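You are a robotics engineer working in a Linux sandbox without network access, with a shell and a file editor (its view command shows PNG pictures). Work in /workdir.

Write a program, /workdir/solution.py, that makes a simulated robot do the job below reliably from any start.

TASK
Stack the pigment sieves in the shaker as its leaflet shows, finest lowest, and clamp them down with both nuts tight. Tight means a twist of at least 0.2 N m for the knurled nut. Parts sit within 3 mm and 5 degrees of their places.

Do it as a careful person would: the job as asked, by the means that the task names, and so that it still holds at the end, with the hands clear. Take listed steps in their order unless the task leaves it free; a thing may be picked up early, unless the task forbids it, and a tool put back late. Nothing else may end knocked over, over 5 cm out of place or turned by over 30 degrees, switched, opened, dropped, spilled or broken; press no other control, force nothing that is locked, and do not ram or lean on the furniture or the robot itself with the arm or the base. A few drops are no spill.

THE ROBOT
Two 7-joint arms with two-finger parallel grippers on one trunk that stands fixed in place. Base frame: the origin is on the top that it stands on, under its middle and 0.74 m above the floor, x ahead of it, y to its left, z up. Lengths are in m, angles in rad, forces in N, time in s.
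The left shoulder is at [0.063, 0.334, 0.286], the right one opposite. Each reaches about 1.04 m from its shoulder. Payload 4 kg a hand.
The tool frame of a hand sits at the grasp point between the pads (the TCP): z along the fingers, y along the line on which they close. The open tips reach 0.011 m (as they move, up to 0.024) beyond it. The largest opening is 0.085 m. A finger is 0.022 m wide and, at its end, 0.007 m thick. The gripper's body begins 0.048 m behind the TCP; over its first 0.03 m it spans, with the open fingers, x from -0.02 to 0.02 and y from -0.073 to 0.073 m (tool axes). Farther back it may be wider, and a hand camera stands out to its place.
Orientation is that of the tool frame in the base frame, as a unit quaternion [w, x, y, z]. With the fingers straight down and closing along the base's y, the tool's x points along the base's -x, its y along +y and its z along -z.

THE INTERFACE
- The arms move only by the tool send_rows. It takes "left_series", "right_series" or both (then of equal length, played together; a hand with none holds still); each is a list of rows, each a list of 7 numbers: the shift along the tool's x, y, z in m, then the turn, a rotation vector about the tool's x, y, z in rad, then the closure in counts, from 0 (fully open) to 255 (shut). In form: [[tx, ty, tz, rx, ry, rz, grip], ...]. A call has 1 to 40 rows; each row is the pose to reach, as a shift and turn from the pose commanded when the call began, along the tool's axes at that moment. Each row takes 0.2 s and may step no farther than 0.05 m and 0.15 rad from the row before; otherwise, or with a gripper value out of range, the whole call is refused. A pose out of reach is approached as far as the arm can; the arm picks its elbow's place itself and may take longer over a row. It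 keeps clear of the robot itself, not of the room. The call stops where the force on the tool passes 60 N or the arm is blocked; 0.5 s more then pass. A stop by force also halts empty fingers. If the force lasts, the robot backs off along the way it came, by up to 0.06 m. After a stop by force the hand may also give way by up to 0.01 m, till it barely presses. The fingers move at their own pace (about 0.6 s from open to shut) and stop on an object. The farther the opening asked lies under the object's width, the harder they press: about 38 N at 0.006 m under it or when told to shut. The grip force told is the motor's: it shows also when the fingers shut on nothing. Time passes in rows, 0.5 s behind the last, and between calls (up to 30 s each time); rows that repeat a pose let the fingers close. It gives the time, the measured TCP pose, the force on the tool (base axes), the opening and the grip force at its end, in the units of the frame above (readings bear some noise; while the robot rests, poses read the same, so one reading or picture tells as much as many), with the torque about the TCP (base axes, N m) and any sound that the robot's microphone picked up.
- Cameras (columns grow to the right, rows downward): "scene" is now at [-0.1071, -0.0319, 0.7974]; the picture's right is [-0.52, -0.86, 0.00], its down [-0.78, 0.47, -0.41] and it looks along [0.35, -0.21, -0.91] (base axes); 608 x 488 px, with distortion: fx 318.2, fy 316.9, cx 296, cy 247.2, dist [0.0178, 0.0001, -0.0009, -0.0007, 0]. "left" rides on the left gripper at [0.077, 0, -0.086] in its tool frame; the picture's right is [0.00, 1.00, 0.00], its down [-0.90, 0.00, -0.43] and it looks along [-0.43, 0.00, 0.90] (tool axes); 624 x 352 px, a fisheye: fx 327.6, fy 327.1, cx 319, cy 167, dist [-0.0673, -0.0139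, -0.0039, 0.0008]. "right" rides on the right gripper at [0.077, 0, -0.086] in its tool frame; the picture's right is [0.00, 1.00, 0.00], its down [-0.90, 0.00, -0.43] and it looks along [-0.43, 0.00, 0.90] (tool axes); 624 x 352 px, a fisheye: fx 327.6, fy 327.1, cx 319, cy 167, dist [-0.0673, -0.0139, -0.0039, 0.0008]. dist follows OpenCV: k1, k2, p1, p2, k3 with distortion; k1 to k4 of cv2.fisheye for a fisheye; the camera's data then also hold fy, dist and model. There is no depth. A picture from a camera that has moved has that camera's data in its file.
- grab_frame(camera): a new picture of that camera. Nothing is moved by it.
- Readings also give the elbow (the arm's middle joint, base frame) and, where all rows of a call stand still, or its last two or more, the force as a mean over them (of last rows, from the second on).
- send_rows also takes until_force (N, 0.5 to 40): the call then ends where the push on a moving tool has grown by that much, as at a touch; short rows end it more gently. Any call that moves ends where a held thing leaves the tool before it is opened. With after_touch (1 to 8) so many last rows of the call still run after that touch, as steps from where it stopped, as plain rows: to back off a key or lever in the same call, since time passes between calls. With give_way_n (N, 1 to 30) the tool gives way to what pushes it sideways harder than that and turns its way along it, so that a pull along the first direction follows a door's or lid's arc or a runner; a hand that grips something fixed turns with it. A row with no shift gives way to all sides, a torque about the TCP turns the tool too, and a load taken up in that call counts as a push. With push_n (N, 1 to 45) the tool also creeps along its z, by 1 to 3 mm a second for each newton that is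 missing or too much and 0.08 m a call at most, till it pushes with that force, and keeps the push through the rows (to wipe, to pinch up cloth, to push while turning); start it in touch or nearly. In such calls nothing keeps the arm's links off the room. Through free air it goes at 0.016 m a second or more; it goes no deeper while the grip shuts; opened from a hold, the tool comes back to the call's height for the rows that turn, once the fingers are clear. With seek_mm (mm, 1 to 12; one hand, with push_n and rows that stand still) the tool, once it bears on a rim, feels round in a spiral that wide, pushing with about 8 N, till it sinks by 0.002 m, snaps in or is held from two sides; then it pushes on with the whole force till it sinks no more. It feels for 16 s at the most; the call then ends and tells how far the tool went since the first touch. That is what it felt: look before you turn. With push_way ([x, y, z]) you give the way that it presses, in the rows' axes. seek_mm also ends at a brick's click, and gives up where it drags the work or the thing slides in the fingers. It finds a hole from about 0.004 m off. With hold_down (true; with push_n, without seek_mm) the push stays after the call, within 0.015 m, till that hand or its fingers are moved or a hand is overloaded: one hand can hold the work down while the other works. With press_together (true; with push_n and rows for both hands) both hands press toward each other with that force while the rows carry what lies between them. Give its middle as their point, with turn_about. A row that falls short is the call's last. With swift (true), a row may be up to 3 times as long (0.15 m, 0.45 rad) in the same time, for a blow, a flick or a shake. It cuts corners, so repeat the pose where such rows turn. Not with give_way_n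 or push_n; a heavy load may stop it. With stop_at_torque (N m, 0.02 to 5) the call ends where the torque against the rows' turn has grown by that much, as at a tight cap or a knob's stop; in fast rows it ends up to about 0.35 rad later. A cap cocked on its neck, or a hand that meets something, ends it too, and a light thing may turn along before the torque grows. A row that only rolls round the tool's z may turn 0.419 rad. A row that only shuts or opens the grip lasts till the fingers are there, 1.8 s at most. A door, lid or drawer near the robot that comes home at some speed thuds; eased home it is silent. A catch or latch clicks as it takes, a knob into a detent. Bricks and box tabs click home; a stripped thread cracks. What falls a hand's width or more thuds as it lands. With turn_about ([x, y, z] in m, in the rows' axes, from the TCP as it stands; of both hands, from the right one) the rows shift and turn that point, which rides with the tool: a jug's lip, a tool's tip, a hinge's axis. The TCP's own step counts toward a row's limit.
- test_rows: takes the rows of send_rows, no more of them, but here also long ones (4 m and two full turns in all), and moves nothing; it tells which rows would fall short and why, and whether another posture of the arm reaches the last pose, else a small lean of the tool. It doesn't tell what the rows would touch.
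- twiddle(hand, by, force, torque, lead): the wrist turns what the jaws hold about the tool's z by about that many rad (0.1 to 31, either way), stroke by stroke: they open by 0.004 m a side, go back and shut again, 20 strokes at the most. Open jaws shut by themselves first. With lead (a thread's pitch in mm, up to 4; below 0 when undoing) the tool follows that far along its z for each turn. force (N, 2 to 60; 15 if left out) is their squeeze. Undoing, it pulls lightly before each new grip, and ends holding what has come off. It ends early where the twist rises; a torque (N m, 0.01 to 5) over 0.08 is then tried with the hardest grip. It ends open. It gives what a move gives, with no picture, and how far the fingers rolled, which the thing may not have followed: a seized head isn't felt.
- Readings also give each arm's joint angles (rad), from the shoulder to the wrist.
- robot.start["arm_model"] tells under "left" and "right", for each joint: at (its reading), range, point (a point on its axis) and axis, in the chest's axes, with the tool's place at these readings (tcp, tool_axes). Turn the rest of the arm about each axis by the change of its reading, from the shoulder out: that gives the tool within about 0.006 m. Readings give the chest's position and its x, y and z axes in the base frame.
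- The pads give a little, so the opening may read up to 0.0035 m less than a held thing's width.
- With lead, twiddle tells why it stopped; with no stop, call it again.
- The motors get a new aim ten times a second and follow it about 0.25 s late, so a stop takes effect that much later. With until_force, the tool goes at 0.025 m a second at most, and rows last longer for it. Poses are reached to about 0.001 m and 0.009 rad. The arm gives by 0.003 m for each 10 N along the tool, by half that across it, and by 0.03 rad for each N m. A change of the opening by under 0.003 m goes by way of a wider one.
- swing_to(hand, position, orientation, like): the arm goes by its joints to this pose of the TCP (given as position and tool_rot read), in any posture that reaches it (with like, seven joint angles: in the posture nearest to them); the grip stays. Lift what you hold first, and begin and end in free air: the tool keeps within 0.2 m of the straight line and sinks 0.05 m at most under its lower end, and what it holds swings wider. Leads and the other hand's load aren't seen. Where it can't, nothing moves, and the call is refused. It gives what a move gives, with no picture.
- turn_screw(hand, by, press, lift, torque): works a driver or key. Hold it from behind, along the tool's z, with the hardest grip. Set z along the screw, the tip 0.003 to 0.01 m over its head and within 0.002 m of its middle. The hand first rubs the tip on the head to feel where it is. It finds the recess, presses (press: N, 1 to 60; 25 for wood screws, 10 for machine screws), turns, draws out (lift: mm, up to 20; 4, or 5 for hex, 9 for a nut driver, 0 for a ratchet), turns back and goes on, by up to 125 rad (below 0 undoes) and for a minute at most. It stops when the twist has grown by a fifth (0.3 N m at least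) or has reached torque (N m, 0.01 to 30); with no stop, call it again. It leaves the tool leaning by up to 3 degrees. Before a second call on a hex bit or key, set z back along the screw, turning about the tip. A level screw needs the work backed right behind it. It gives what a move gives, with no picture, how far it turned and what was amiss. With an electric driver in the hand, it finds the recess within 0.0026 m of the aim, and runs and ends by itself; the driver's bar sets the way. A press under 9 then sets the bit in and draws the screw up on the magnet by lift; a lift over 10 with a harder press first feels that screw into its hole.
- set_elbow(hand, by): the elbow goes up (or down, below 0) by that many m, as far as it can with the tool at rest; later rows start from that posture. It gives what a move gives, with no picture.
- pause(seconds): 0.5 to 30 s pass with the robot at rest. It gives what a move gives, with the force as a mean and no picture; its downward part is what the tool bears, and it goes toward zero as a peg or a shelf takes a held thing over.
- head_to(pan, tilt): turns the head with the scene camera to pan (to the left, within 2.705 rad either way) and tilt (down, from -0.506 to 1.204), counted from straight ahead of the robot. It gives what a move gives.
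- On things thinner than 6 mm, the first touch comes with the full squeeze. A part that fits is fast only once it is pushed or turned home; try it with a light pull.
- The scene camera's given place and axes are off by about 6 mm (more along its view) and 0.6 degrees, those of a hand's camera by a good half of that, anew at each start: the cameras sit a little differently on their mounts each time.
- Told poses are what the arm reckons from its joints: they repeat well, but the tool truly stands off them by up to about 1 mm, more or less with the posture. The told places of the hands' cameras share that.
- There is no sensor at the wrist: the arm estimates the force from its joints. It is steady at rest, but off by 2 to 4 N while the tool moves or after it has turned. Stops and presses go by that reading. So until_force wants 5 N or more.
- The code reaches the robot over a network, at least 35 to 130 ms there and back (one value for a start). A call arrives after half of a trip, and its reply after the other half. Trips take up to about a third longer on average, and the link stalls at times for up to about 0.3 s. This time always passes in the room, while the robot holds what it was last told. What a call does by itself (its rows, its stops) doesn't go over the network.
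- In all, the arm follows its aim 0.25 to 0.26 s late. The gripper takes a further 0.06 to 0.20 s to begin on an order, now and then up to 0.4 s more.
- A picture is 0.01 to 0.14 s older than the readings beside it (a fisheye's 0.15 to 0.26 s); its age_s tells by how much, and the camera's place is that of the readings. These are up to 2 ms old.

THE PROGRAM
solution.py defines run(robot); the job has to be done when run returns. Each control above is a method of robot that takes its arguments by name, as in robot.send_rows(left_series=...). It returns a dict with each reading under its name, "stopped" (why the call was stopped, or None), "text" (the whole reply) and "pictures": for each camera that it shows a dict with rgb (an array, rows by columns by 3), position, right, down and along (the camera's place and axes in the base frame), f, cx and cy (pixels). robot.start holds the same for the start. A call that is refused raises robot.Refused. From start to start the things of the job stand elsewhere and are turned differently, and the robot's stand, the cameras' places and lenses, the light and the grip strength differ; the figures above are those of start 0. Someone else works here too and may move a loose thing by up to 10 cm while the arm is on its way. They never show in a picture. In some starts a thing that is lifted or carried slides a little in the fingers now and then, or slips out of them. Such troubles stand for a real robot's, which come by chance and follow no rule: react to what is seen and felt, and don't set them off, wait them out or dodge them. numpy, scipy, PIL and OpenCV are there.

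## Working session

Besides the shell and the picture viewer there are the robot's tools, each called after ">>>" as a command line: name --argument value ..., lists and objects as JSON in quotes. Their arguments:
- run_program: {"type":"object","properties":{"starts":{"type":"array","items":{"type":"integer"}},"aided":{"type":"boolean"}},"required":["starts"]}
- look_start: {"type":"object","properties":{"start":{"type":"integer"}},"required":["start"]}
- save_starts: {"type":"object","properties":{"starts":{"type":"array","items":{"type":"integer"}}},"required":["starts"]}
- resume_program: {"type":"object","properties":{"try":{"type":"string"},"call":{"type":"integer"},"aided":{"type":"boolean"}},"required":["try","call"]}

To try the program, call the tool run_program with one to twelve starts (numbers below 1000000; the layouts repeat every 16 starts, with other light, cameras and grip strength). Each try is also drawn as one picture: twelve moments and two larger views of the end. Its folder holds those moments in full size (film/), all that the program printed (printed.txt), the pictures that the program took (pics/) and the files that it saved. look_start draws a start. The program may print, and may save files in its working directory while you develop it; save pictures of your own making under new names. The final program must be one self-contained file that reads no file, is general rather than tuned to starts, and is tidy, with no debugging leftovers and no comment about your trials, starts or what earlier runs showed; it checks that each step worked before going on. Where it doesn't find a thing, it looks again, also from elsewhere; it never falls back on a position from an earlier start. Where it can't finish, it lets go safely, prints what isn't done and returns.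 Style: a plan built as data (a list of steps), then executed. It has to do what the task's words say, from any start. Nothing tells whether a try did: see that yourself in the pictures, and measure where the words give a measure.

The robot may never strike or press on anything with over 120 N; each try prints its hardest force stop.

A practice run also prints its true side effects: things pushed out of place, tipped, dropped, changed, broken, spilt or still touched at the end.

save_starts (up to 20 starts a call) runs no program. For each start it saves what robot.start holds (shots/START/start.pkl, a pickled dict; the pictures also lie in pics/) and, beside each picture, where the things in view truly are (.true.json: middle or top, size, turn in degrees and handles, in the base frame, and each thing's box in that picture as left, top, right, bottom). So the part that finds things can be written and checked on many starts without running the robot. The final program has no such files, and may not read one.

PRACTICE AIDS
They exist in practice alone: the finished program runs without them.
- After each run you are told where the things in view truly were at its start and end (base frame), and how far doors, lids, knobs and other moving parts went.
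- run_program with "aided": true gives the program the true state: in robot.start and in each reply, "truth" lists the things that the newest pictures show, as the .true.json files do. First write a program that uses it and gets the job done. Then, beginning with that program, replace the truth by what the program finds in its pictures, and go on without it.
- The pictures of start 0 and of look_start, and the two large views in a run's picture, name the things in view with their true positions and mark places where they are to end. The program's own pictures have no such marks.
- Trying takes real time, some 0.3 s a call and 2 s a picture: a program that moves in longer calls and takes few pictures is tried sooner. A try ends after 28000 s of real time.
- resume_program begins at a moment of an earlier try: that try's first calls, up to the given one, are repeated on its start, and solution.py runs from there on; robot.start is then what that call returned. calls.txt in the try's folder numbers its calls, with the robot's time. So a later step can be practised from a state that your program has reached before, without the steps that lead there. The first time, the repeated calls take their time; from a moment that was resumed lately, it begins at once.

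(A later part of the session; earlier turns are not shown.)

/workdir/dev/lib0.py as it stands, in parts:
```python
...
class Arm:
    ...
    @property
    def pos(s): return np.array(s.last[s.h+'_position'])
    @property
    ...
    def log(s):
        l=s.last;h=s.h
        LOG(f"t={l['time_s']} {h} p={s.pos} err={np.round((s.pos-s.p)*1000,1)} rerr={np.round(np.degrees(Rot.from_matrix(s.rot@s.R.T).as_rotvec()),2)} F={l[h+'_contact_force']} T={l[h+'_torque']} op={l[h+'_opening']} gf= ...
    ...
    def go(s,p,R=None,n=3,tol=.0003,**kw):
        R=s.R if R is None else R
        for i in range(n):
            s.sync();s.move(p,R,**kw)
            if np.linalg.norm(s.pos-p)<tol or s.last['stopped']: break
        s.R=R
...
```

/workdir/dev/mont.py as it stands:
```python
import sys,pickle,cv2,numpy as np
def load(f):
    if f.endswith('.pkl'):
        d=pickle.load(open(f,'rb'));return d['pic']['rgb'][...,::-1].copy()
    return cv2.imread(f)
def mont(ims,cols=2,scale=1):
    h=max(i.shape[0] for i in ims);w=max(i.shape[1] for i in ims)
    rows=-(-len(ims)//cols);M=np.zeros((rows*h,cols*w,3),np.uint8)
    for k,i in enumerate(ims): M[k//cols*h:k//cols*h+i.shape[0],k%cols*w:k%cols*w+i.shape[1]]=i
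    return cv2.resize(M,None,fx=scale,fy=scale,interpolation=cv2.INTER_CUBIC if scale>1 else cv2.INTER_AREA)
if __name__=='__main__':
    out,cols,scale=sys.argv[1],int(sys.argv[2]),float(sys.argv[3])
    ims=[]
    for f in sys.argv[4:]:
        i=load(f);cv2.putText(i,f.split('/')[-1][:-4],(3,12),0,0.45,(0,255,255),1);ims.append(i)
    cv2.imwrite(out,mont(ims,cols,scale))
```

View /workdir/v/a.png

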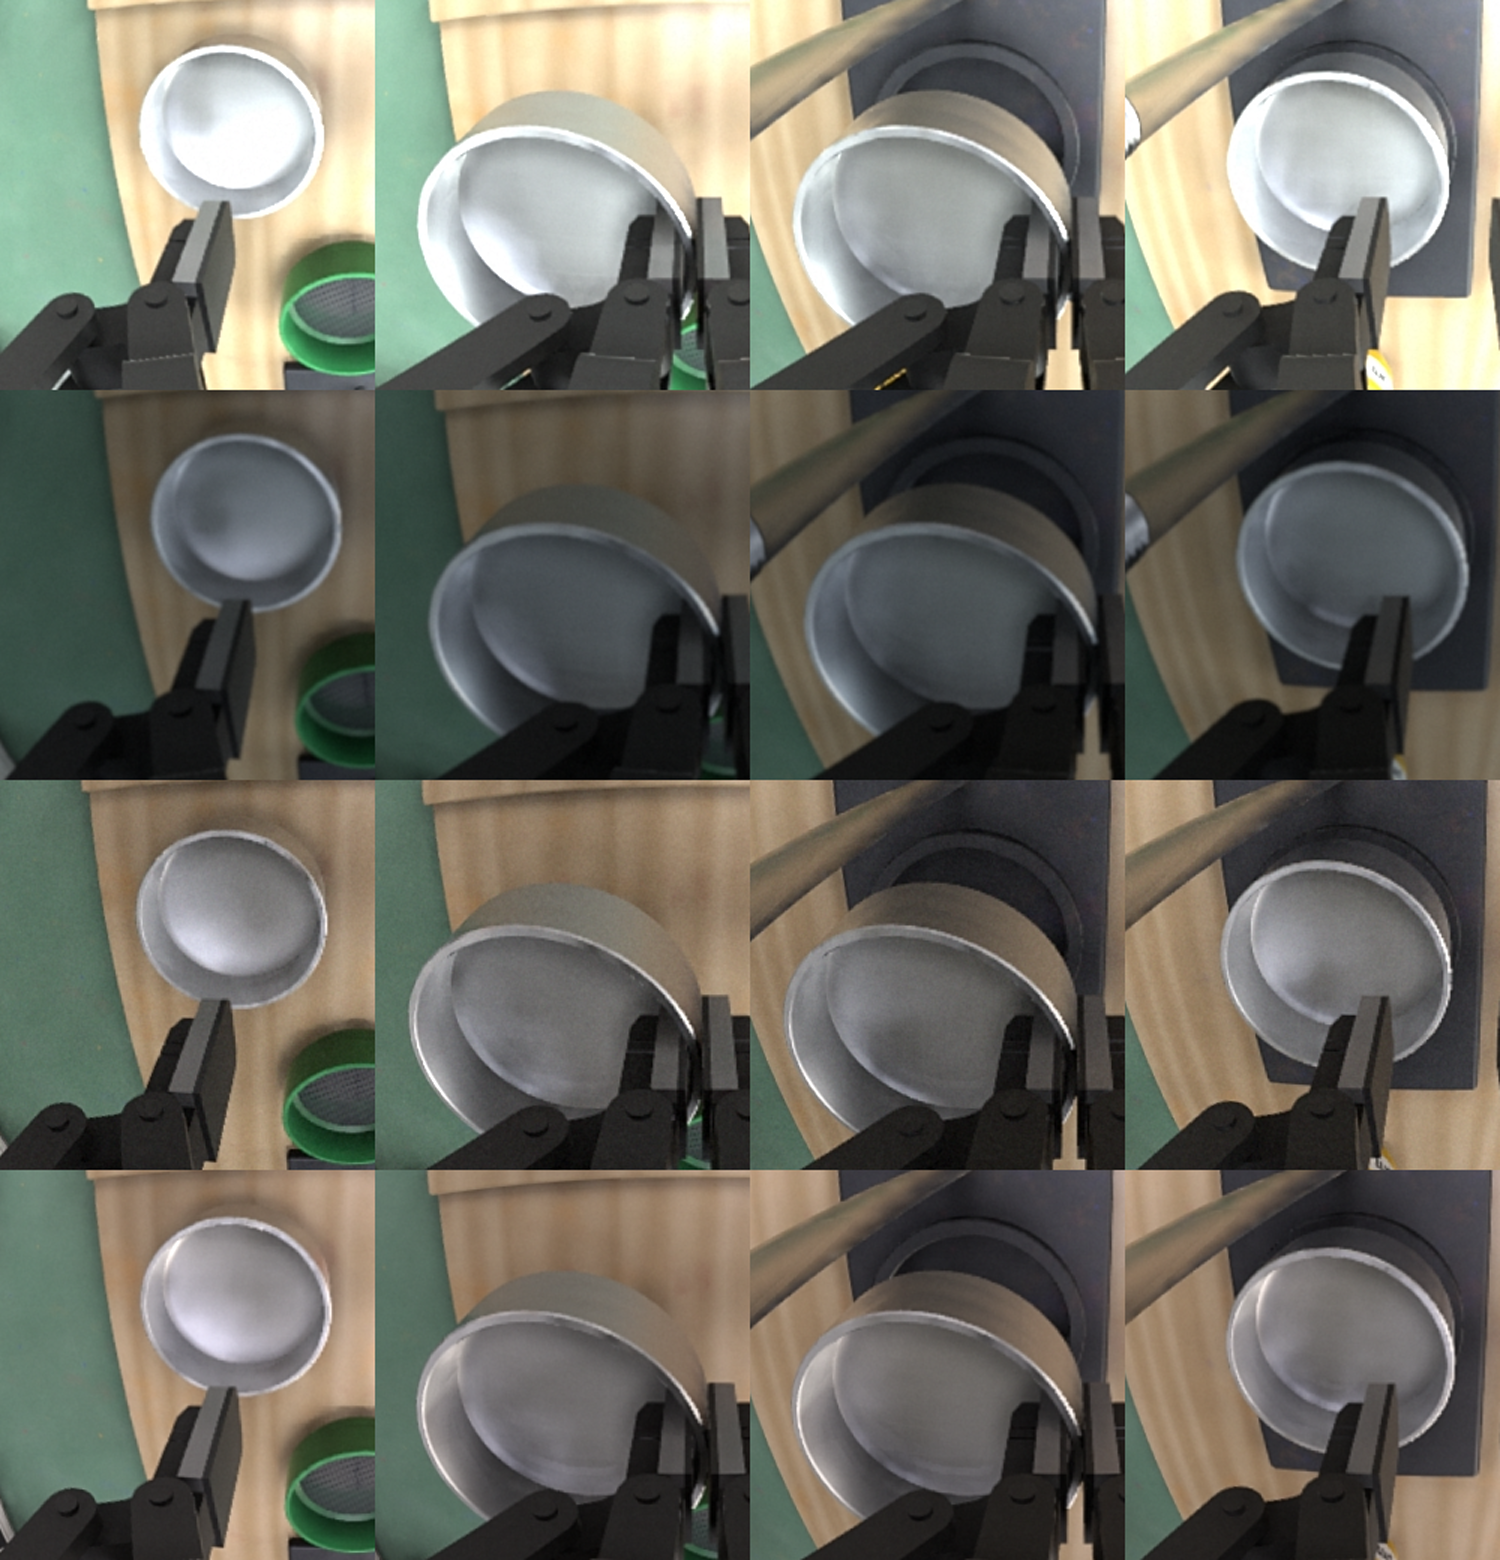

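```bash
cd /workdir/dev && cat > p1_geo.py <<'E'
"""Stack the pigment sieves in their shaker and clamp them down with the two knurled nuts.

The order is the leaflet's: catch pan, the sieves from the finest to the coarsest, cover, clamp
bar, nuts. One hand does the work. Its camera finds each part by fitting the part's known outline
to the edges in a picture; it does so right before each grasp, in the hand, and after letting go.

Lengths are in m and angles in rad. A pose is a 4 x 4 matrix in the base frame.
"""
from collections import namedtuple

import cv2
import numpy as np
from scipy.spatial.transform import Rotation

MM = 0.001
DEG = np.pi / 180
UP = np.array([0.0, 0.0, 1.0])


# ---------------------------------------------------------------------------------- poses

def pose(position=(0, 0, 0), turn=(0, 0, 0)):
    """The pose with this position and rotation vector."""
    matrix = np.eye(4)
    matrix[:3, :3] = Rotation.from_rotvec(turn).as_matrix()
    matrix[:3, 3] = position
    return matrix


def apply(matrix, points):
    return np.asarray(points, float) @ matrix[:3, :3].T + matrix[:3, 3]


def moved_to(matrix, position):
    return pose(np.asarray(position) - matrix[:3, 3]) @ matrix


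def raised(matrix, by):
    return pose(by * UP) @ matrix


def at_height(matrix, z):
    return raised(matrix, z - matrix[2, 3])


def heading(angle):
    return np.array([np.cos(angle), np.sin(angle), 0.0])


def bearing(vector):
    return np.arctan2(vector[1], vector[0])


def wrapped(angle, period=2 * np.pi):
    return (angle + period / 2) % period - period / 2


def tilt_of(matrix):
    return np.arccos(np.clip(matrix[2, 2], -1, 1))


def turn_of(matrix):
    return Rotation.from_matrix(matrix[:3, :3]).as_rotvec()


def apart(a, b):
    """The distance between two poses as seen from above."""
    return norm(a[:2, 3] - b[:2, 3])


inverse = np.linalg.inv
norm = np.linalg.norm


class Prism(namedtuple("Prism", "z0 z1 r hx hy x y", defaults=(0, 0, 0, 0, 0))):
    """An upright solid from z0 to z1: the rectangle of half sides hx, hy at x, y, grown by r."""

    def loop(self, z):
        """Points round the solid at this height."""
        count = 48 if self.r else 4
        angles = (np.arange(count) + 0.5) * 2 * np.pi / count
        c, s = np.cos(angles), np.sin(angles)
        return np.column_stack([self.x + self.hx * np.sign(c) + self.r * c,
                                self.y + self.hy * np.sign(s) + self.r * s, np.full(count, z)])

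    def corners(self):
        return np.vstack([self.loop(self.z0), self.loop(self.z1)])

    def distance(self, points):
        """How far the points are from the solid; negative inside it."""
        q = np.abs(points[..., :2] - [self.x, self.y]) - [self.hx, self.hy]
        side = norm(np.maximum(q, 0), axis=-1) + np.minimum(q.max(-1), 0) - self.r
        end = np.maximum(self.z0 - points[..., 2], points[..., 2] - self.z1)
        return np.hypot(np.maximum(side, 0), np.maximum(end, 0)) + np.minimum(np.maximum(side, end), 0)


# ---------------------------------------------------------------------------------- the kit

BOARD_Z = 0.009             # top of the board on which the kit lies
POST_X = 0.060              # the posts stand this far from the shaker's middle
POST_TOP = 0.1695

# A colour: a measure made of the logarithms of red, green and blue that is higher on the thing
# than beside it, and the drop of that measure which counts as a clear edge.
COLOURS = {
    "dark": (lambda r, g, b: -(r + g) / 2, 0.25),
    "steel": (lambda r, g, b: b - 0.65 * r, 0.06),
    "blue": (lambda r, g, b: b - np.maximum(r, g), 0.25),
    "green": (lambda r, g, b: g - (r + b) / 2, 0.15),
    "yellow": (lambda r, g, b: np.minimum(r, g) - b, 0.25),
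    "red": (lambda r, g, b: r - g, 0.25),
}

# An edge that shows in pictures: the "hull" round some solids, the nearer "mouth" of one, or the
# "window" that can be seen through from the top of the first to the bottom of the last.
Edge = namedtuple("Edge", "form colour solids")
Shape = namedtuple("Shape", "kind solids edges")

WALL, FOOT = Prism(0.008, 0.034, 0.038), Prism(0, 0.008, 0.0345)
BORE, MESH = Prism(0.008, 0.034, 0.036), Prism(0.008, 0.008, 0.033)
PLATE = Prism(0, 0.012, hx=0.080, hy=0.050)
SEAT = Prism(0.012, 0.018, 0.041)
POSTS = [Prism(0.012, POST_TOP, 0.004, x=x) for x in (-POST_X, POST_X)]
FLANGE, KNOB, SPIGOT = Prism(0.007, 0.010, 0.038), Prism(0.010, 0.034, 0.007), Prism(0, 0.007, 0.0345)
BEAM = Prism(0, 0.008, hx=0.075, hy=0.014)
KNURL, COLLAR, THREAD = Prism(0.005, 0.015, 0.013), Prism(0, 0.005, 0.008), Prism(0, 0.015, 0.0042)

SHAKER = Shape("shaker", [PLATE, SEAT, *POSTS], [Edge("hull", "dark", [PLATE])])
PAN = Shape("ring", [WALL, FOOT], [Edge("mouth", "steel", [WALL])])
COVER = Shape("cover", [FLANGE, KNOB, SPIGOT], [Edge("mouth", "steel", [FLANGE])])
BAR = Shape("bar", [BEAM], [Edge("hull", "dark", [BEAM])])
NUT = Shape("nut", [KNURL, COLLAR], [Edge("hull", "yellow", [KNURL, COLLAR]), Edge("mouth", "dark", [THREAD])])


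def sieve(colour):
    return Shape("ring", [WALL, FOOT], [Edge("hull", colour, [WALL, FOOT]), Edge("window", colour, [BORE, MESH])])


def finger_tip(opening):
    """How far the finger tips reach beyond the TCP."""
    return 0.024 - 0.057 * (1 - np.sqrt(1 - (opening / 0.114 - 0.094) ** 2))


def finger_solids(opening):
    """Pads, finger ends and linkages in the tool frame."""
    tip, inner = finger_tip(opening), opening / 2

    def pair(z0, z1, hx, y0, y1):
        return [Prism(z0, z1, hx=hx, hy=(y1 - y0) / 2, y=side * (y0 + y1) / 2) for side in (-1, 1)]

    return (pair(tip - 0.038, tip, 0.011, inner, inner + 0.0075)
            + pair(tip - 0.038, tip - 0.012, 0.008, inner, inner + 0.015)
            + pair(-0.07, tip - 0.038, 0.018, inner, inner + 0.045)
            + pair(-0.09, tip - 0.058, 0.019, 0, max(0.064, inner + 0.032)))
E
cat > p2_vis.py <<'E'


# ---------------------------------------------------------------------------------- seeing

class Camera:
    """What is learnt about the hand's camera: how it sits on its mount, and its colour balance."""

    def __init__(self):
        self.mount = np.eye(4)
        self.gains = None

    def balanced(self, rgb, fingers):
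        """The picture with the colour cast taken out; the black fingers serve as the grey card."""
        rgb = rgb.astype(np.float32) / 255
        if self.gains is None:
            level = cv2.GaussianBlur(rgb.sum(2), (0, 0), 2)[fingers]
            low, high = np.percentile(level, [10, 40])
            grey = rgb[fingers][(level >= low) & (level <= high)].mean(0)
            light = ((grey + 0.055) / 1.055) ** 2.4
            self.gains = ((light.mean() / light) ** (1 / 2.4)).astype(np.float32)
        return (rgb + 0.055) * self.gains


class View:
    """A picture of the hand's fisheye camera, with the geometry to measure in it."""

    def __init__(self, picture, hand, opening, camera):
        self.picture, self.hand, self.camera = picture, hand, camera
        axes = np.column_stack([picture["right"], picture["down"], picture["along"]])
        self.told = pose(picture["position"], Rotation.from_matrix(axes).as_rotvec())
        self.size = picture["rgb"].shape[:2]
        self.fingers = [apply(hand, solid.corners()) for solid in finger_solids(opening)]
        rgb = camera.balanced(picture["rgb"], self.covered(self.fingers))
        self.logs = np.log(cv2.GaussianBlur(rgb, (0, 0), 0.6))
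        self.measures = {}

    @property
    def eye(self):
        return self.told @ self.camera.mount

    def measure(self, colour):
        if colour not in self.measures:
            self.measures[colour] = COLOURS[colour][0](*np.moveaxis(self.logs, 2, 0))
        return self.measures[colour]

    def project(self, points, eye=None):
        local = apply(inverse(self.eye if eye is None else eye), points)
        radius = np.hypot(local[..., 0], local[..., 1]) + 1e-12
        angle = np.minimum(np.arctan2(radius, local[..., 2]), 1.4)
        scale = angle * np.polyval([*self.picture["dist"][::-1], 1], angle ** 2) / radius
        focal = np.array([self.picture["f"], self.picture["fy"]])
        return local[..., :2] * scale[..., None] * focal + [self.picture["cx"], self.picture["cy"]]

    def hull(self, points, spacing=3.0):
        """Points along the outline of a convex body, about `spacing` pixels apart."""
        local = apply(inverse(self.eye), points)
        flat = local[:, :2] / np.maximum(local[:, 2:], 0.005)
        loop = points[cv2.convexHull(1000 * flat.astype(np.float32), returnPoints=False).ravel()]
        loop = np.vstack([loop, loop[:1]])
        run = np.r_[0, np.cumsum(norm(np.diff(self.project(loop), axis=0), axis=1))]
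        steps = np.linspace(0, run[-1], int(np.clip(run[-1] / spacing, 16, 200)), endpoint=False)
        return np.column_stack([np.interp(steps, run, loop[:, i]) for i in range(3)])

    def covered(self, bodies, margin=0):
        """A mask of the pixels that these convex bodies cover."""
        mask = np.zeros(self.size, np.uint8)
        for points in bodies:
            cv2.fillPoly(mask, [np.round(self.project(self.hull(points))).astype(np.int32)], 1)
        return cv2.dilate(mask, np.ones((2 * margin + 1,) * 2, np.uint8)) > 0

    def clear(self, bodies=()):
        """A mask of the pixels in which neither the fingers nor these bodies are in the way."""
        rows, columns = np.indices(self.size)
        mask = np.hypot(columns - self.picture["cx"], rows - self.picture["cy"]) < 0.92 * self.picture["f"]
        mask[:3] = mask[-3:] = mask[:, :3] = mask[:, -3:] = False
        return (mask & ~self.covered([*self.fingers, *bodies], 3)).astype(np.float32)


def sample(image, pixels):
    """The image's values at these (column, row) places; 0 outside it."""
    grid = pixels.astype(np.float32).reshape(-1, pixels.shape[-2], 2)
    values = cv2.remap(image, grid, None, cv2.INTER_LINEAR)
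    return values.reshape(pixels.shape[:-1] + image.shape[2:])


# Points of an edge in the part's frame, their pixels, and their normals away from the colour.
Trace = namedtuple("Trace", "colour points pixels normals share")


def traces(view, shape, place, clear):
    """The visible edges of a shape at this pose."""
    found = []
    for form, colour, solids in shape.edges:
        ends = [apply(place, solids[0].loop(solids[0].z1)), apply(place, solids[-1].loop(solids[-1].z0))]
        if form == "hull":
            bodies = [apply(place, np.vstack([solid.corners() for solid in solids]))]
        elif form == "mouth":
            bodies = [min(ends, key=lambda loop: norm(loop.mean(0) - view.eye[:3, 3]))]
        else:
            bodies = ends
        loops = [view.hull(body) for body in bodies]
        for index, points in enumerate(loops):
            pixels = view.project(points)
            along = np.roll(pixels, -1, 0) - np.roll(pixels, 1, 0)
            normals = along[:, ::-1] * [1, -1] / (norm(along, axis=1, keepdims=True) + 1e-9)
            keep = sample(clear, pixels) > 0.99
            if form == "window":
                other = view.project(loops[1 - index]).astype(np.float32)
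                keep &= [cv2.pointPolygonTest(other, tuple(pixel), False) > 0 for pixel in pixels]
                normals = -normals
            if keep.any() or not found:
                found.append(Trace(colour, apply(inverse(place), points[keep]), pixels[keep], normals[keep],
                                   keep.mean()))
    return found


def edge_strength(view, trace, pixels, reach):
    """From 0 to 1 for each point: how clearly the colour ends there."""
    image, step = view.measure(trace.colour), reach * trace.normals
    drop = sample(image, pixels - step) - sample(image, pixels + step)
    return np.tanh(np.maximum(drop, 0) / COLOURS[trace.colour][1] / 2)


def sweep(view, shape, place, changes, clear, reach=1.5):
    """Of the poses `change @ place`, the one whose edges are clearest."""
    places = np.asarray(changes) @ place
    scores = np.zeros(len(places))
    for trace in traces(view, shape, place, clear):
        if len(trace.points):
            points = trace.points @ places[:, :3, :3].transpose(0, 2, 1) + places[:, None, :3, 3]
            pixels = view.project(points)
            seen = sample(clear, pixels)
            scores += (seen * edge_strength(view, trace, pixels, reach) + 0.25 * (1 - seen)).sum(1)
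    return places[scores.argmax()]


def shifts(first, second, counts=(8, 8)):
    """Poses that shift over a grid with these two steps."""
    i, j = np.mgrid[-counts[0]:counts[0] + 1, -counts[1]:counts[1] + 1].reshape(2, -1, 1)
    changes = np.tile(np.eye(4), (len(i), 1, 1))
    changes[:, :3, 3] = i * np.asarray(first) + j * np.asarray(second)
    return changes


def edge_offsets(view, trace, reach):
    """How many pixels beyond each point the edge in the picture lies, and how clear it is."""
    steps = np.arange(-reach - 1.5, reach + 1.6, 0.5)
    across = trace.pixels[:, None] + steps[:, None] * trace.normals[:, None]
    along = (trace.normals[:, ::-1] * [1, -1])[:, None]
    profile = np.mean([sample(view.measure(trace.colour), across + k * along) for k in (-1, 0, 1)], 0)
    drop, steps = profile[:, :-4] - profile[:, 4:], steps[3:-3]
    before, middle, after = drop[:, :-2], drop[:, 1:-1], drop[:, 2:]
    peaks = np.where((middle > before) & (middle >= after), middle, 0)
    best = np.arange(len(peaks)), (peaks * np.exp(-0.5 * (steps / reach) ** 2)).argmax(1)
    bend = np.maximum(2 * middle[best] - before[best] - after[best], 1e-6)
    offsets = steps[best[1]] + np.clip(0.25 * (after[best] - before[best]) / bend, -0.25, 0.25)
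    return offsets, np.clip(3 * peaks[best] / COLOURS[trace.colour][1] - 0.5, 0, 1)


class Target:
    """A shape whose pose is sought. It may be off its first guess by about `slack`: three shifts
    and three turns in `frame`. `sights` are views, each with the mask in which it can be seen."""

    def __init__(self, shape, guess, slack, sights, frame=None):
        self.shape, self.guess, self.sights = shape, guess, sights
        self.frame = pose(guess[:3, 3]) if frame is None else frame
        self.slack = np.r_[slack, 0.3]          # the last: pixels by which blur swells an outline
        self.change = np.zeros(7)

    def place(self, extra=0):
        change = self.change + extra
        return self.frame @ pose(change[:3], change[3:6]) @ inverse(self.frame) @ self.guess

    def edges(self, reach):
        for view, clear in self.sights:
            for trace in traces(view, self.shape, self.place(), clear):
                if len(trace.points):
                    offsets, weights = edge_offsets(view, trace, reach)
                    yield view, trace, offsets - self.change[6], weights

    def agreement(self):
        """The share of the expected edges that the pictures do show."""
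        hits = [weights * (np.abs(offsets) < 1.3) for _, _, offsets, weights in self.edges(3)]
        return np.concatenate(hits).mean() if hits else 0.0


def fit(targets, reaches=(5, 3, 2, 2), camera=None):
    """Move the targets until their edges lie on those in the pictures; with `camera`, its mount too."""
    mount_slack = np.repeat([4 * MM, 0.5 * DEG], 3) if camera else np.zeros(6)
    slack = np.concatenate([target.slack for target in targets] + [mount_slack])
    nudge = 1e-5
    for reach in reaches:
        rows, misses, trust = [], [], []
        for index, target in enumerate(targets):
            place = target.place()
            nudged = [target.place(step) for step in nudge * np.eye(7)[:6]]
            for view, trace, offsets, weights in target.edges(reach):
                def slope(pixels):
                    return ((pixels - trace.pixels) * trace.normals).sum(1) / nudge

                block = np.zeros((len(slack), len(offsets)))
                block[7 * index:7 * index + 6] = [slope(view.project(apply(p, trace.points))) for p in nudged]
                block[7 * index + 6] = 1
                if camera:
                    eyes = [view.eye @ pose(step[:3], step[3:]) for step in nudge * np.eye(6)]
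                    block[-6:] = [slope(view.project(apply(place, trace.points), eye)) for eye in eyes]
                rows.append(block.T * slack)
                misses.append(offsets)
                trust.append(weights)
        if not rows:
            return
        rows, misses, trust = np.vstack(rows), np.concatenate(misses), np.concatenate(trust)
        so_far = np.concatenate([target.change for target in targets] + [np.zeros(6)]) / np.maximum(slack, 1e-9)
        step = np.zeros(len(slack))
        for spread in np.geomspace(reach, 0.25 * reach, 5):
            weighted = rows.T * trust / (1 + ((misses - rows @ step) / spread) ** 2) ** 2
            step = np.linalg.solve(weighted @ rows + np.eye(len(slack)), weighted @ misses - so_far)
        step *= slack
        for index, target in enumerate(targets):
            target.change += step[7 * index:7 * index + 7]
        if camera:
            camera.mount = camera.mount @ pose(step[-6:-3], step[-3:])


def proposals(view, shape, stances, middle, radius, clear, count):
    """The likeliest poses of a shape within `radius` of `middle`, from a map of the table.

    A stance is a pose at x = y = 0: one way in which the shape may rest.
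    """
    cell = 2 * MM
    ticks = np.arange(-radius - 0.1, radius + 0.1, cell)
    x, y = np.meshgrid(middle[0] + ticks, middle[1] + ticks)
    colour, solid = shape.edges[0].colour, shape.solids[0]
    top = apply(stances[0], solid.corners())[:, 2].max()
    pixels = view.project(np.stack([x, y, np.full_like(x, top)], -1))
    seen = cv2.erode(sample(clear, pixels), np.ones((5, 5)))
    slopes = np.array(np.gradient(cv2.GaussianBlur(sample(view.measure(colour), pixels), (0, 0), 1.2)))
    slopes *= seen / (norm(slopes, axis=0) + COLOURS[colour][1] / 4)
    scores = []
    for stance in stances:
        outline = apply(stance, solid.corners())[:, :2] / cell
        half = int(np.abs(outline).max()) + 5
        patch = np.zeros((2 * half + 1,) * 2, np.float32)
        cv2.fillConvexPoly(patch, cv2.convexHull(np.round(16 * (outline + half)).astype(np.int32)), 1, shift=4)
        wanted = np.array(np.gradient(cv2.GaussianBlur(patch, (0, 0), 1)))
        wanted /= norm(wanted, axis=0).sum()
        scores.append(sum(cv2.filter2D(s, -1, w) for s, w in zip(slopes, wanted)))
    which, score = np.argmax(scores, 0), np.max(scores, 0)
    score[np.hypot(x - middle[0], y - middle[1]) > radius] = 0
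    peaks = np.argwhere((score == cv2.dilate(score, np.ones((13, 13)))) & (score > 0.12))
    peaks = sorted(map(tuple, peaks), key=lambda peak: -score[peak])[:count]
    return [pose([x[peak], y[peak], 0]) @ stances[which[peak]] for peak in peaks]
E
cat > vt.py <<'E'
exec(open('/workdir/dev/p1_geo.py').read()+open('/workdir/dev/p2_vis.py').read())
import pickle,glob,time,sys
from mont import mont
np.set_printoptions(precision=2,suppress=True,linewidth=200)
def loadv(f,cam):
    d=pickle.load(open(f,'rb'));H=np.eye(4);H[:3,:3]=d['R'];H[:3,3]=d['p']
    v=View(d['pic'],H,d.get('opening',.085),cam);v.truth=d.get('truth');v.name=f.split('/')[-1][:-4];v.opening=d.get('opening',.085);return v
def draw(view,items=(),S=2,clear=None,box=None,bodies=()):
    im=cv2.resize(view.picture['rgb'][...,::-1],None,fx=S,fy=S,interpolation=cv2.INTER_CUBIC)
    P=lambda p:tuple(np.round((p+.5)*S-.5).astype(int).tolist())
    for b in bodies: cv2.polylines(im,[np.round((view.project(view.hull(b))+.5)*S-.5).astype(np.int32)],True,(255,0,255),1)
    for it in items:
        sh,pl=it[:2]
        for t in traces(view,sh,pl,it[2] if len(it)>2 else view.clear()):
            if not len(t.points): continue
            o,w=edge_offsets(view,t,3)
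            for p,oo,ww in zip(t.pixels,o,w): cv2.circle(im,P(p),0 if S<3 else 1,(0,255,0) if ww>.5 and abs(oo)<1.3 else (255,0,255),-1)
    if box: im=im[box[1]*S:box[3]*S,box[0]*S:box[2]*S].copy()
    cv2.putText(im,getattr(view,'name',''),(3,12),0,.45,(0,255,255),1)
    return im
SH=dict(base=SHAKER,pan=PAN,blue=sieve('blue'),green=sieve('green'),yellow=sieve('yellow'),red=sieve('red'),cover=COVER,bar=BAR,nutL=NUT,nutR=NUT)
XY=dict(pan=[.206,-.085],blue=[.321,-.575],green=[.261,-.19],yellow=[.241,-.475],red=[.336,-.09],cover=[0.201,-0.575],bar=[.416,-.33],nutL=[.391,-.186],nutR=[.391,-.474],base=[.271,-.33])
T0={k:pose([*XY[k],.019 if k=='bar' else .009],[0,0,np.pi/2]) for k in XY}
def bodies(k,T): return [apply(T,s.corners()) for s in SH[k].solids]
E
cat > t2.py <<'E'
from vt import *
cam=Camera();m=np.load('m0.npy');cam.mount=pose(m[:3],m[3:])
ims=[]
for f in ['004_start0/base180','006_start0/green_above','006_start0/green_pre','006_start0/bar_pre']:
    v=loadv(f'../runs/{f}.pkl',cam);ims.append(draw(v,[(SH[k],T0[k]) for k in SH],S=2,bodies=v.fingers,box=(120,60,500,352) if len(ims) else (0,60,380,352)))
cv2.imwrite('../v/a.png',mont(ims,2))
E
python t2.py
```

```text
(no output)
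```

View /workdir/v/a.png

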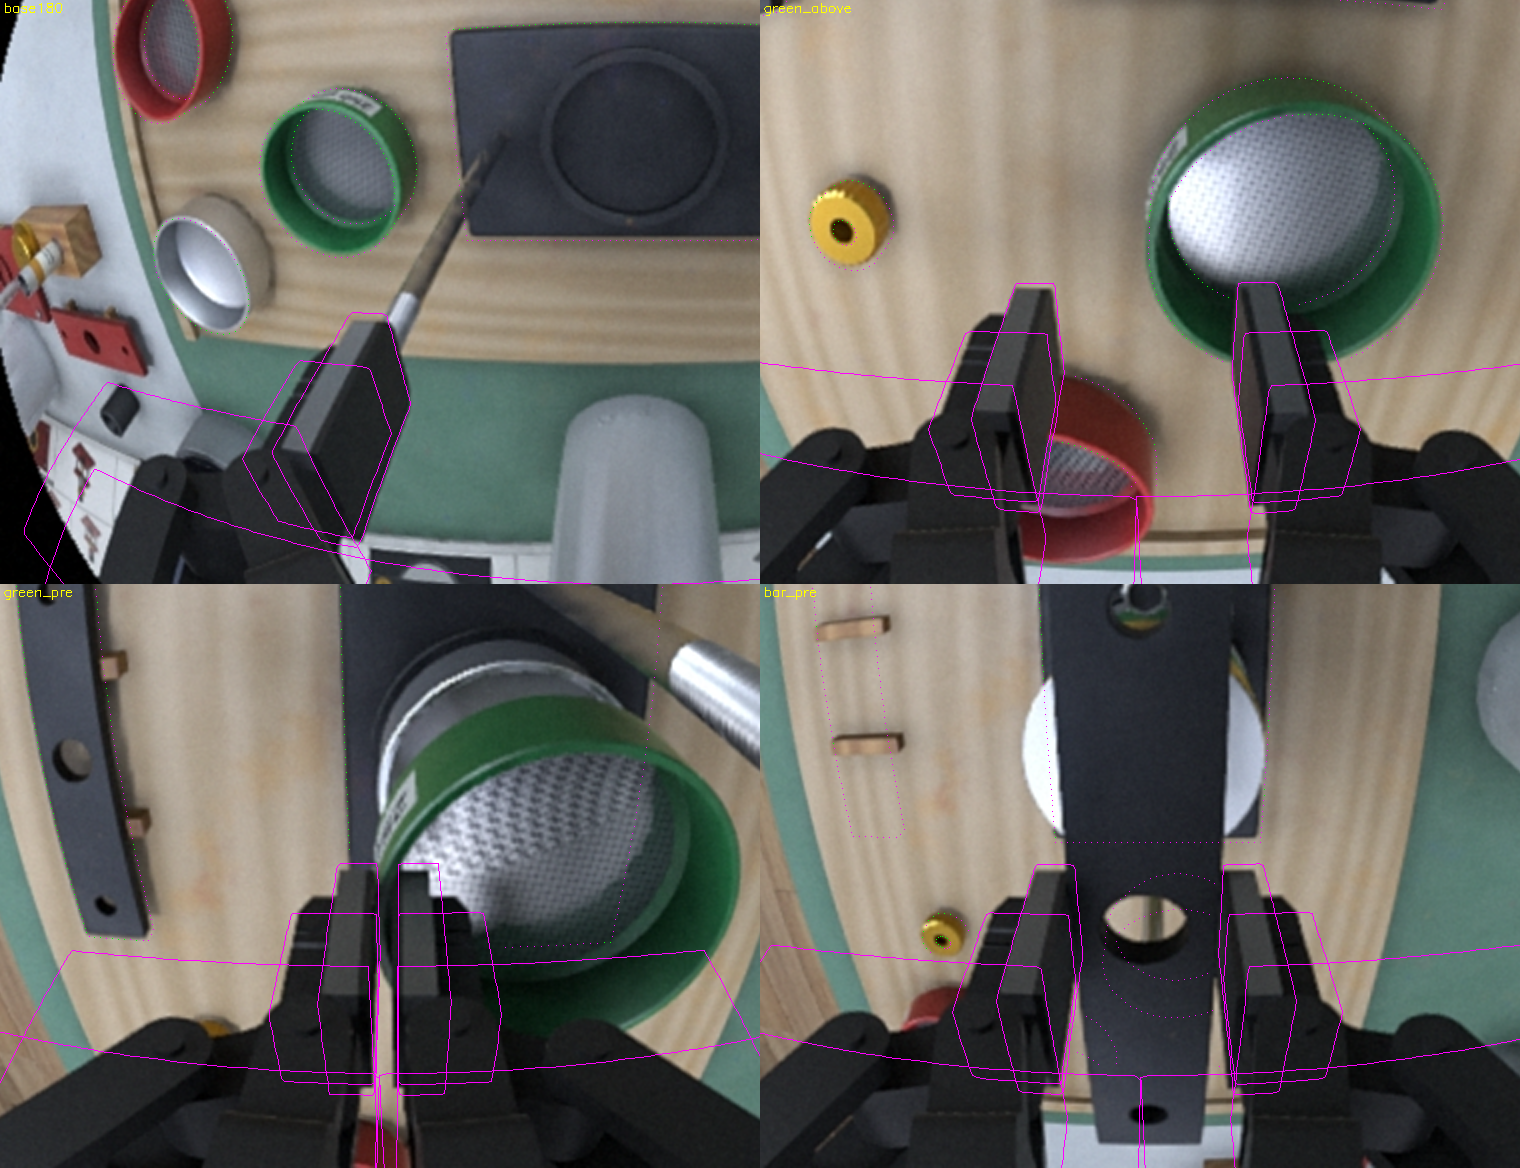

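```bash
cd /workdir/dev && python - <<'E'
s=open('p1_geo.py').read()
s=s.replace('''            + pair(tip - 0.038, tip - 0.012, 0.008, inner, inner + 0.015)
            + pair(-0.07, tip - 0.038, 0.018, inner, inner + 0.045)
            + pair(-0.09, tip - 0.058, 0.019, 0, max(0.064, inner + 0.032)))''','''            + pair(tip - 0.038, tip - 0.007, 0.007, inner + 0.0075, inner + 0.015)
            + pair(-0.07, tip - 0.038, 0.010, inner + 0.004, inner + 0.018)
            + pair(-0.09, tip - 0.040, 0.008, inner + 0.018, inner + 0.035)
            + pair(-0.09, tip - 0.058, 0.014, inner + 0.004, max(0.062, inner + 0.032)))''')
open('p1_geo.py','w').write(s)
s=open('p2_vis.py').read()
old=s[s.index("        if form == \"hull\":"):s.index("    return found")]
new='''        near, far = sorted(ends, key=lambda loop: norm(loop.mean(0) - view.eye[:3, 3]))
        whole = apply(place, np.vstack([solid.corners() for solid in solids]))
        points = view.hull(whole if form == "hull" else near)
        pixels = view.project(points)
        along = np.roll(pixels, -1, 0) - np.roll(pixels, 1, 0)
        normals = along[:, ::-1] * [1, -1] / (norm(along, axis=1, keepdims=True) + 1e-9)
        keep = sample(clear, pixels) > 0.99
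        if form == "window":
            beyond = view.project(view.hull(far)).astype(np.float32)
            keep &= [cv2.pointPolygonTest(beyond, tuple(pixel), False) > 0 for pixel in pixels]
            normals = -normals
        found.append(Trace(colour, apply(inverse(place), points[keep]), pixels[keep], normals[keep], keep.mean()))
'''
s=s.replace(old,new)
open('p2_vis.py','w').write(s)
E
cat > t3.py <<'E'
from vt import *
cam=Camera();m=np.load('m0.npy');cam.mount=pose(m[:3],m[3:])
V=[loadv(f,cam) for f in sorted(glob.glob('../runs/004_start0/*.pkl'))]
def clear(v,k): return v.clear([b for j in SH if j!=k for b in bodies(j,T0[j])]+(bodies('base',T0['base'])[2:] if k=='base' else []))
def mv(M): return np.r_[M[:3,3],turn_of(M)]*1000
sl=[.005,.005,0,0,0,.03]
for ks in (['base'],['base','bar'],['blue','green','yellow','red'],['nutL','nutR'],['pan','cover'],list(SH)):
    Ts=[Target(SH[k],T0[k],sl,[(v,clear(v,k)) for v in V]) for k in ks]
    fit(Ts,(4,3,2,2),cam);print(ks,mv(cam.mount))
    for k,t in zip(ks,Ts): print('  ',k,t.change[[0,1,5]]*1000,round(t.change[6],2),round(t.agreement(),2))
np.save('m0b.npy',cam.mount)
for v in V:
    t=Target(SHAKER,T0['base'],[.005,.005,.005,0,0,.03],[(v,clear(v,'base'))])
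    if traces(v,SHAKER,t.guess,t.sights[0][1])[0].share<.6: continue
    fit([t]);print(v.name,v.hand[:3,3],t.change[[0,1,2,5]]*1000,round(t.change[6],2),round(t.agreement(),2))
E
time python t3.py
```

```text
['base'] [ 3.48 -0.23  5.04 -7.37 -3.9   4.86]
   base [ 0.73 -0.83 -0.64] -0.82 0.84
['base', 'bar'] [ 3.06 -0.93  5.71 -8.65 -2.62  5.62]
   base [ 0.88 -0.91 -0.94] -1.0 0.85
   bar [ 0.8  -0.83 -0.7 ] -0.57 0.98
['blue', 'green', 'yellow', 'red'] [ 3.65 -0.57  5.97 -5.19 -5.11  4.6 ]
   blue [ 0.95 -1.02 -9.8 ] -0.08 0.8
   green [ 0.87 -0.86  2.93] -1.11 0.72
   yellow [ 0.71 -0.83 -0.96] -0.38 0.62
   red [ 0.53 -0.49 -1.99] -0.87 0.74
['nutL', 'nutR'] [ 3.29 -0.71  5.22 -6.99 -3.51  5.81]
   nutL [ 1.01 -0.85  0.62] -1.13 0.92
   nutR [ 0.88 -1.06  1.2 ] -1.17 0.95
['pan', 'cover'] [ 3.28 -0.58  5.11 -7.59 -3.62  5.4 ]
   pan [ 1.02 -0.94  0.8 ] 0.39 0.95
   cover [ 0.69 -0.82  1.99] 0.42 0.99
['base', 'pan', 'blue', 'green', 'yellow', 'red', 'cover', 'bar', 'nutL', 'nutR'] [ 3.25 -0.83  5.49 -8.18 -3.37  5.53]
   base [ 0.9  -0.93 -1.03] -0.98 0.85
   pan [ 1.2  -1.01  0.12] 0.37 0.95
   blue [  0.82  -0.93 -11.17] 0.1 0.73
   green [ 0.71 -0.73  1.26] -1.02 0.7
   yellow [ 0.87 -0.62  1.75] -0.48 0.61
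   red [ 0.47 -0.22 -3.35] -0.9 0.73
   cover [ 0.85 -0.83 -0.54] 0.28 0.99
   bar [ 0.8  -0.9  -1.02] -0.52 0.97
   nutL [ 0.91 -0.89  1.52] -1.12 0.91
   nutR [ 0.78 -1.01  0.68] -1.16 0.95
bar270b [ 0.42 -0.33  0.06] [-1.26 -0.86 -2.73  0.36] -0.1 0.95
bar90b [ 0.42 -0.33  0.06] [-6.47 -0.83 -5.93 -0.26] -0.15 0.9
base0 [ 0.29 -0.33  0.21] [ 0.93 -0.84 -2.64 -0.28] -0.34 0.98
base135 [ 0.29 -0.33  0.21] [ 0.5  -0.65 -2.99 -0.87] -0.39 0.99
base180 [ 0.29 -0.33  0.21] [-0.34 -0.74 -3.04 -0.41] -0.41 0.99
base225 [ 0.29 -0.33  0.21] [ 0.43 -0.6  -3.03 -0.47] -0.39 0.99
base270 [ 0.29 -0.33  0.21] [ 0.45 -1.02 -3.05 -1.  ] -0.16 0.98
base45 [ 0.29 -0.33  0.21] [ 1.04 -0.42 -2.67 -0.61] -0.23 0.99
base90 [ 0.29 -0.33  0.21] [ 1.01 -0.67 -2.45 -1.63] -0.24 0.99
green180 [ 0.26 -0.19  0.08] [-0.19 -4.01 -3.19  0.87] -0.05 0.99
hi180 [ 0.3  -0.33  0.32] [-0.41 -0.64 -3.78 -4.42] -0.34 1.0
post180 [ 0.27 -0.39  0.2 ] [ 0.24 -0.58 -2.54 -1.59] -0.36 1.0
post90 [ 0.27 -0.39  0.2 ] [ 0.86  1.87 -5.33 -2.09] 0.12 1.0
yellow180 [ 0.24 -0.48  0.08] [ 0.56  2.73 -2.86 -1.09] -0.09 0.97
real	0m9.535s
user	0m10.278s
sys	0m0.650s
```

```bash
cd /workdir/dev && cat > t4.py <<'E'
from vt import *
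cam=Camera();m=np.array([3.3,-.62,5.3,-7.1,-3.7,5.6])/1000;cam.mount=pose(m[:3],m[3:])
V=[loadv(f,cam) for f in sorted(glob.glob('../runs/004_start0/*.pkl'))]
def clear(v,k): return v.clear([b for j in SH if j!=k for b in bodies(j,T0[j])]+(bodies('base',T0['base'])[2:] if k=='base' else []))
CL={(v.name,k):clear(v,k) for v in V for k in('base','bar')}
for nm,f,c in [('log',lambda r,g,b:-(r+g)/2,.25),('gam',lambda r,g,b:-np.exp((r+g)/2),.1),('lin',lambda r,g,b:-np.exp(1.1*(r+g)),.06),('r-b',lambda r,g,b:np.exp(b)-np.exp(r),.04),('lr-lb',lambda r,g,b:b-r,.1)]:
  COLOURS['dark']=(f,c)
  for v in V: v.measures={}
  for k in('base','bar'):
    T=pose([.00088,-.00088,0])@T0[k];A=[];b=[];S=SH[k].solids[0]
    for v in V:
        t=traces(v,SH[k],T,CL[v.name,k])[0]
        if not len(t.points): continue
        o,w=edge_offsets(v,t,3);P=t.points
        isx=abs(abs(P[:,0])-S.hx)<1e-5;isy=abs(abs(P[:,1])-S.hy)<1e-5;top=P[:,2]>S.z1/2
        ok=(w>.8)&((abs(P[:,0])<S.hx-.004)|(abs(P[:,1])<S.hy-.004))
        out=np.c_[np.sign(P[:,0])*isx,np.sign(P[:,1])*isy,0*o]
        J=lambda d:((v.project(apply(T,P+d*1e-4))-t.pixels)*t.normals).sum(1)*10
        jo=J(out);jz=J(UP)
        A.append(np.c_[jo*isx*top,jo*isy*top,jo*isx*~top,jo*isy*~top,jz*top,jz*~top,1+0*o,J(np.array([1,0,0])),J(np.array([0,1,0]))][ok]);b.append(o[ok])
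    A=np.vstack(A);b=np.concatenate(b);w=np.ones(len(b))
    for _ in range(5):
        x=np.linalg.lstsq(A*w[:,None],b*w,rcond=None)[0];r=b-A@x;w=1/np.sqrt(1+(r/.5)**2)
    print(nm,k,len(b),'top hx hy, bot hx hy, ztop zbot, swell, dx dy',x,'mad',np.round(np.median(abs(r)),3),r.std().round(3))
E
python t4.py; cd ..; python - <<'E'
import sys;sys.path.insert(0,'/workdir/dev')
from mont import *
a=load('runs/004_start0/bar90b.pkl');b=load('runs/003_start0/side.pkl');c=load('runs/004_start0/nutL180b.pkl');d=load('runs/004_start0/post180.pkl');e=load('runs/004_start0/green180.pkl');f=load('runs/004_start0/cover90b.pkl')
cv2.imwrite('v/a.png',mont([a[130:260,250:380],b[90:220,190:320],c[110:240,250:380],d[150:280,250:380],e[0:130,400:530],f[130:260,270:400]],3,4))
E
```

```text
log base 2800 top hx hy, bot hx hy, ztop zbot, swell, dx dy [-0.31 -0.39  0.69 -0.37 -1.35  0.64 -0.15  0.05  0.09] mad 0.254 0.712
log bar 1869 top hx hy, bot hx hy, ztop zbot, swell, dx dy [-0.03 -0.04  0.41  0.33  0.03  1.73 -0.31 -0.01  0.07] mad 0.171 0.343
gam base 2906 top hx hy, bot hx hy, ztop zbot, swell, dx dy [-0.37 -0.44  0.41 -0.49 -1.34  0.56  0.13 -0.    0.08] mad 0.258 0.782
gam bar 1841 top hx hy, bot hx hy, ztop zbot, swell, dx dy [-0.05 -0.03  0.41  0.31  0.09  1.69 -0.14 -0.01  0.07] mad 0.16 0.315
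lin base 2954 top hx hy, bot hx hy, ztop zbot, swell, dx dy [-0.38 -0.44  0.33 -0.53 -1.36  0.41  0.39 -0.    0.07] mad 0.273 0.803
lin bar 1792 top hx hy, bot hx hy, ztop zbot, swell, dx dy [-0.09 -0.05  0.33  0.22  0.11  1.55  0.15 -0.02  0.08] mad 0.161 0.355
r-b base 2750 top hx hy, bot hx hy, ztop zbot, swell, dx dy [-0.43 -0.43  0.36 -0.65 -0.99  0.15 -0.24  0.03  0.05] mad 0.265 0.785
r-b bar 1770 top hx hy, bot hx hy, ztop zbot, swell, dx dy [ 0.12  0.24  0.49  0.02  0.52  0.94 -0.89 -0.01 -0.12] mad 0.244 0.574
lr-lb base 2351 top hx hy, bot hx hy, ztop zbot, swell, dx dy [-0.56 -0.58 -1.26 -0.65 -1.38  1.24 -0.69  0.11  0.07] mad 0.212 0.409
lr-lb bar 1865 top hx hy, bot hx hy, ztop zbot, swell, dx dy [ 0.22  0.35  0.66  0.43  0.4   1.76 -1.62 -0.01 -0.13] mad 0.283 0.528
```

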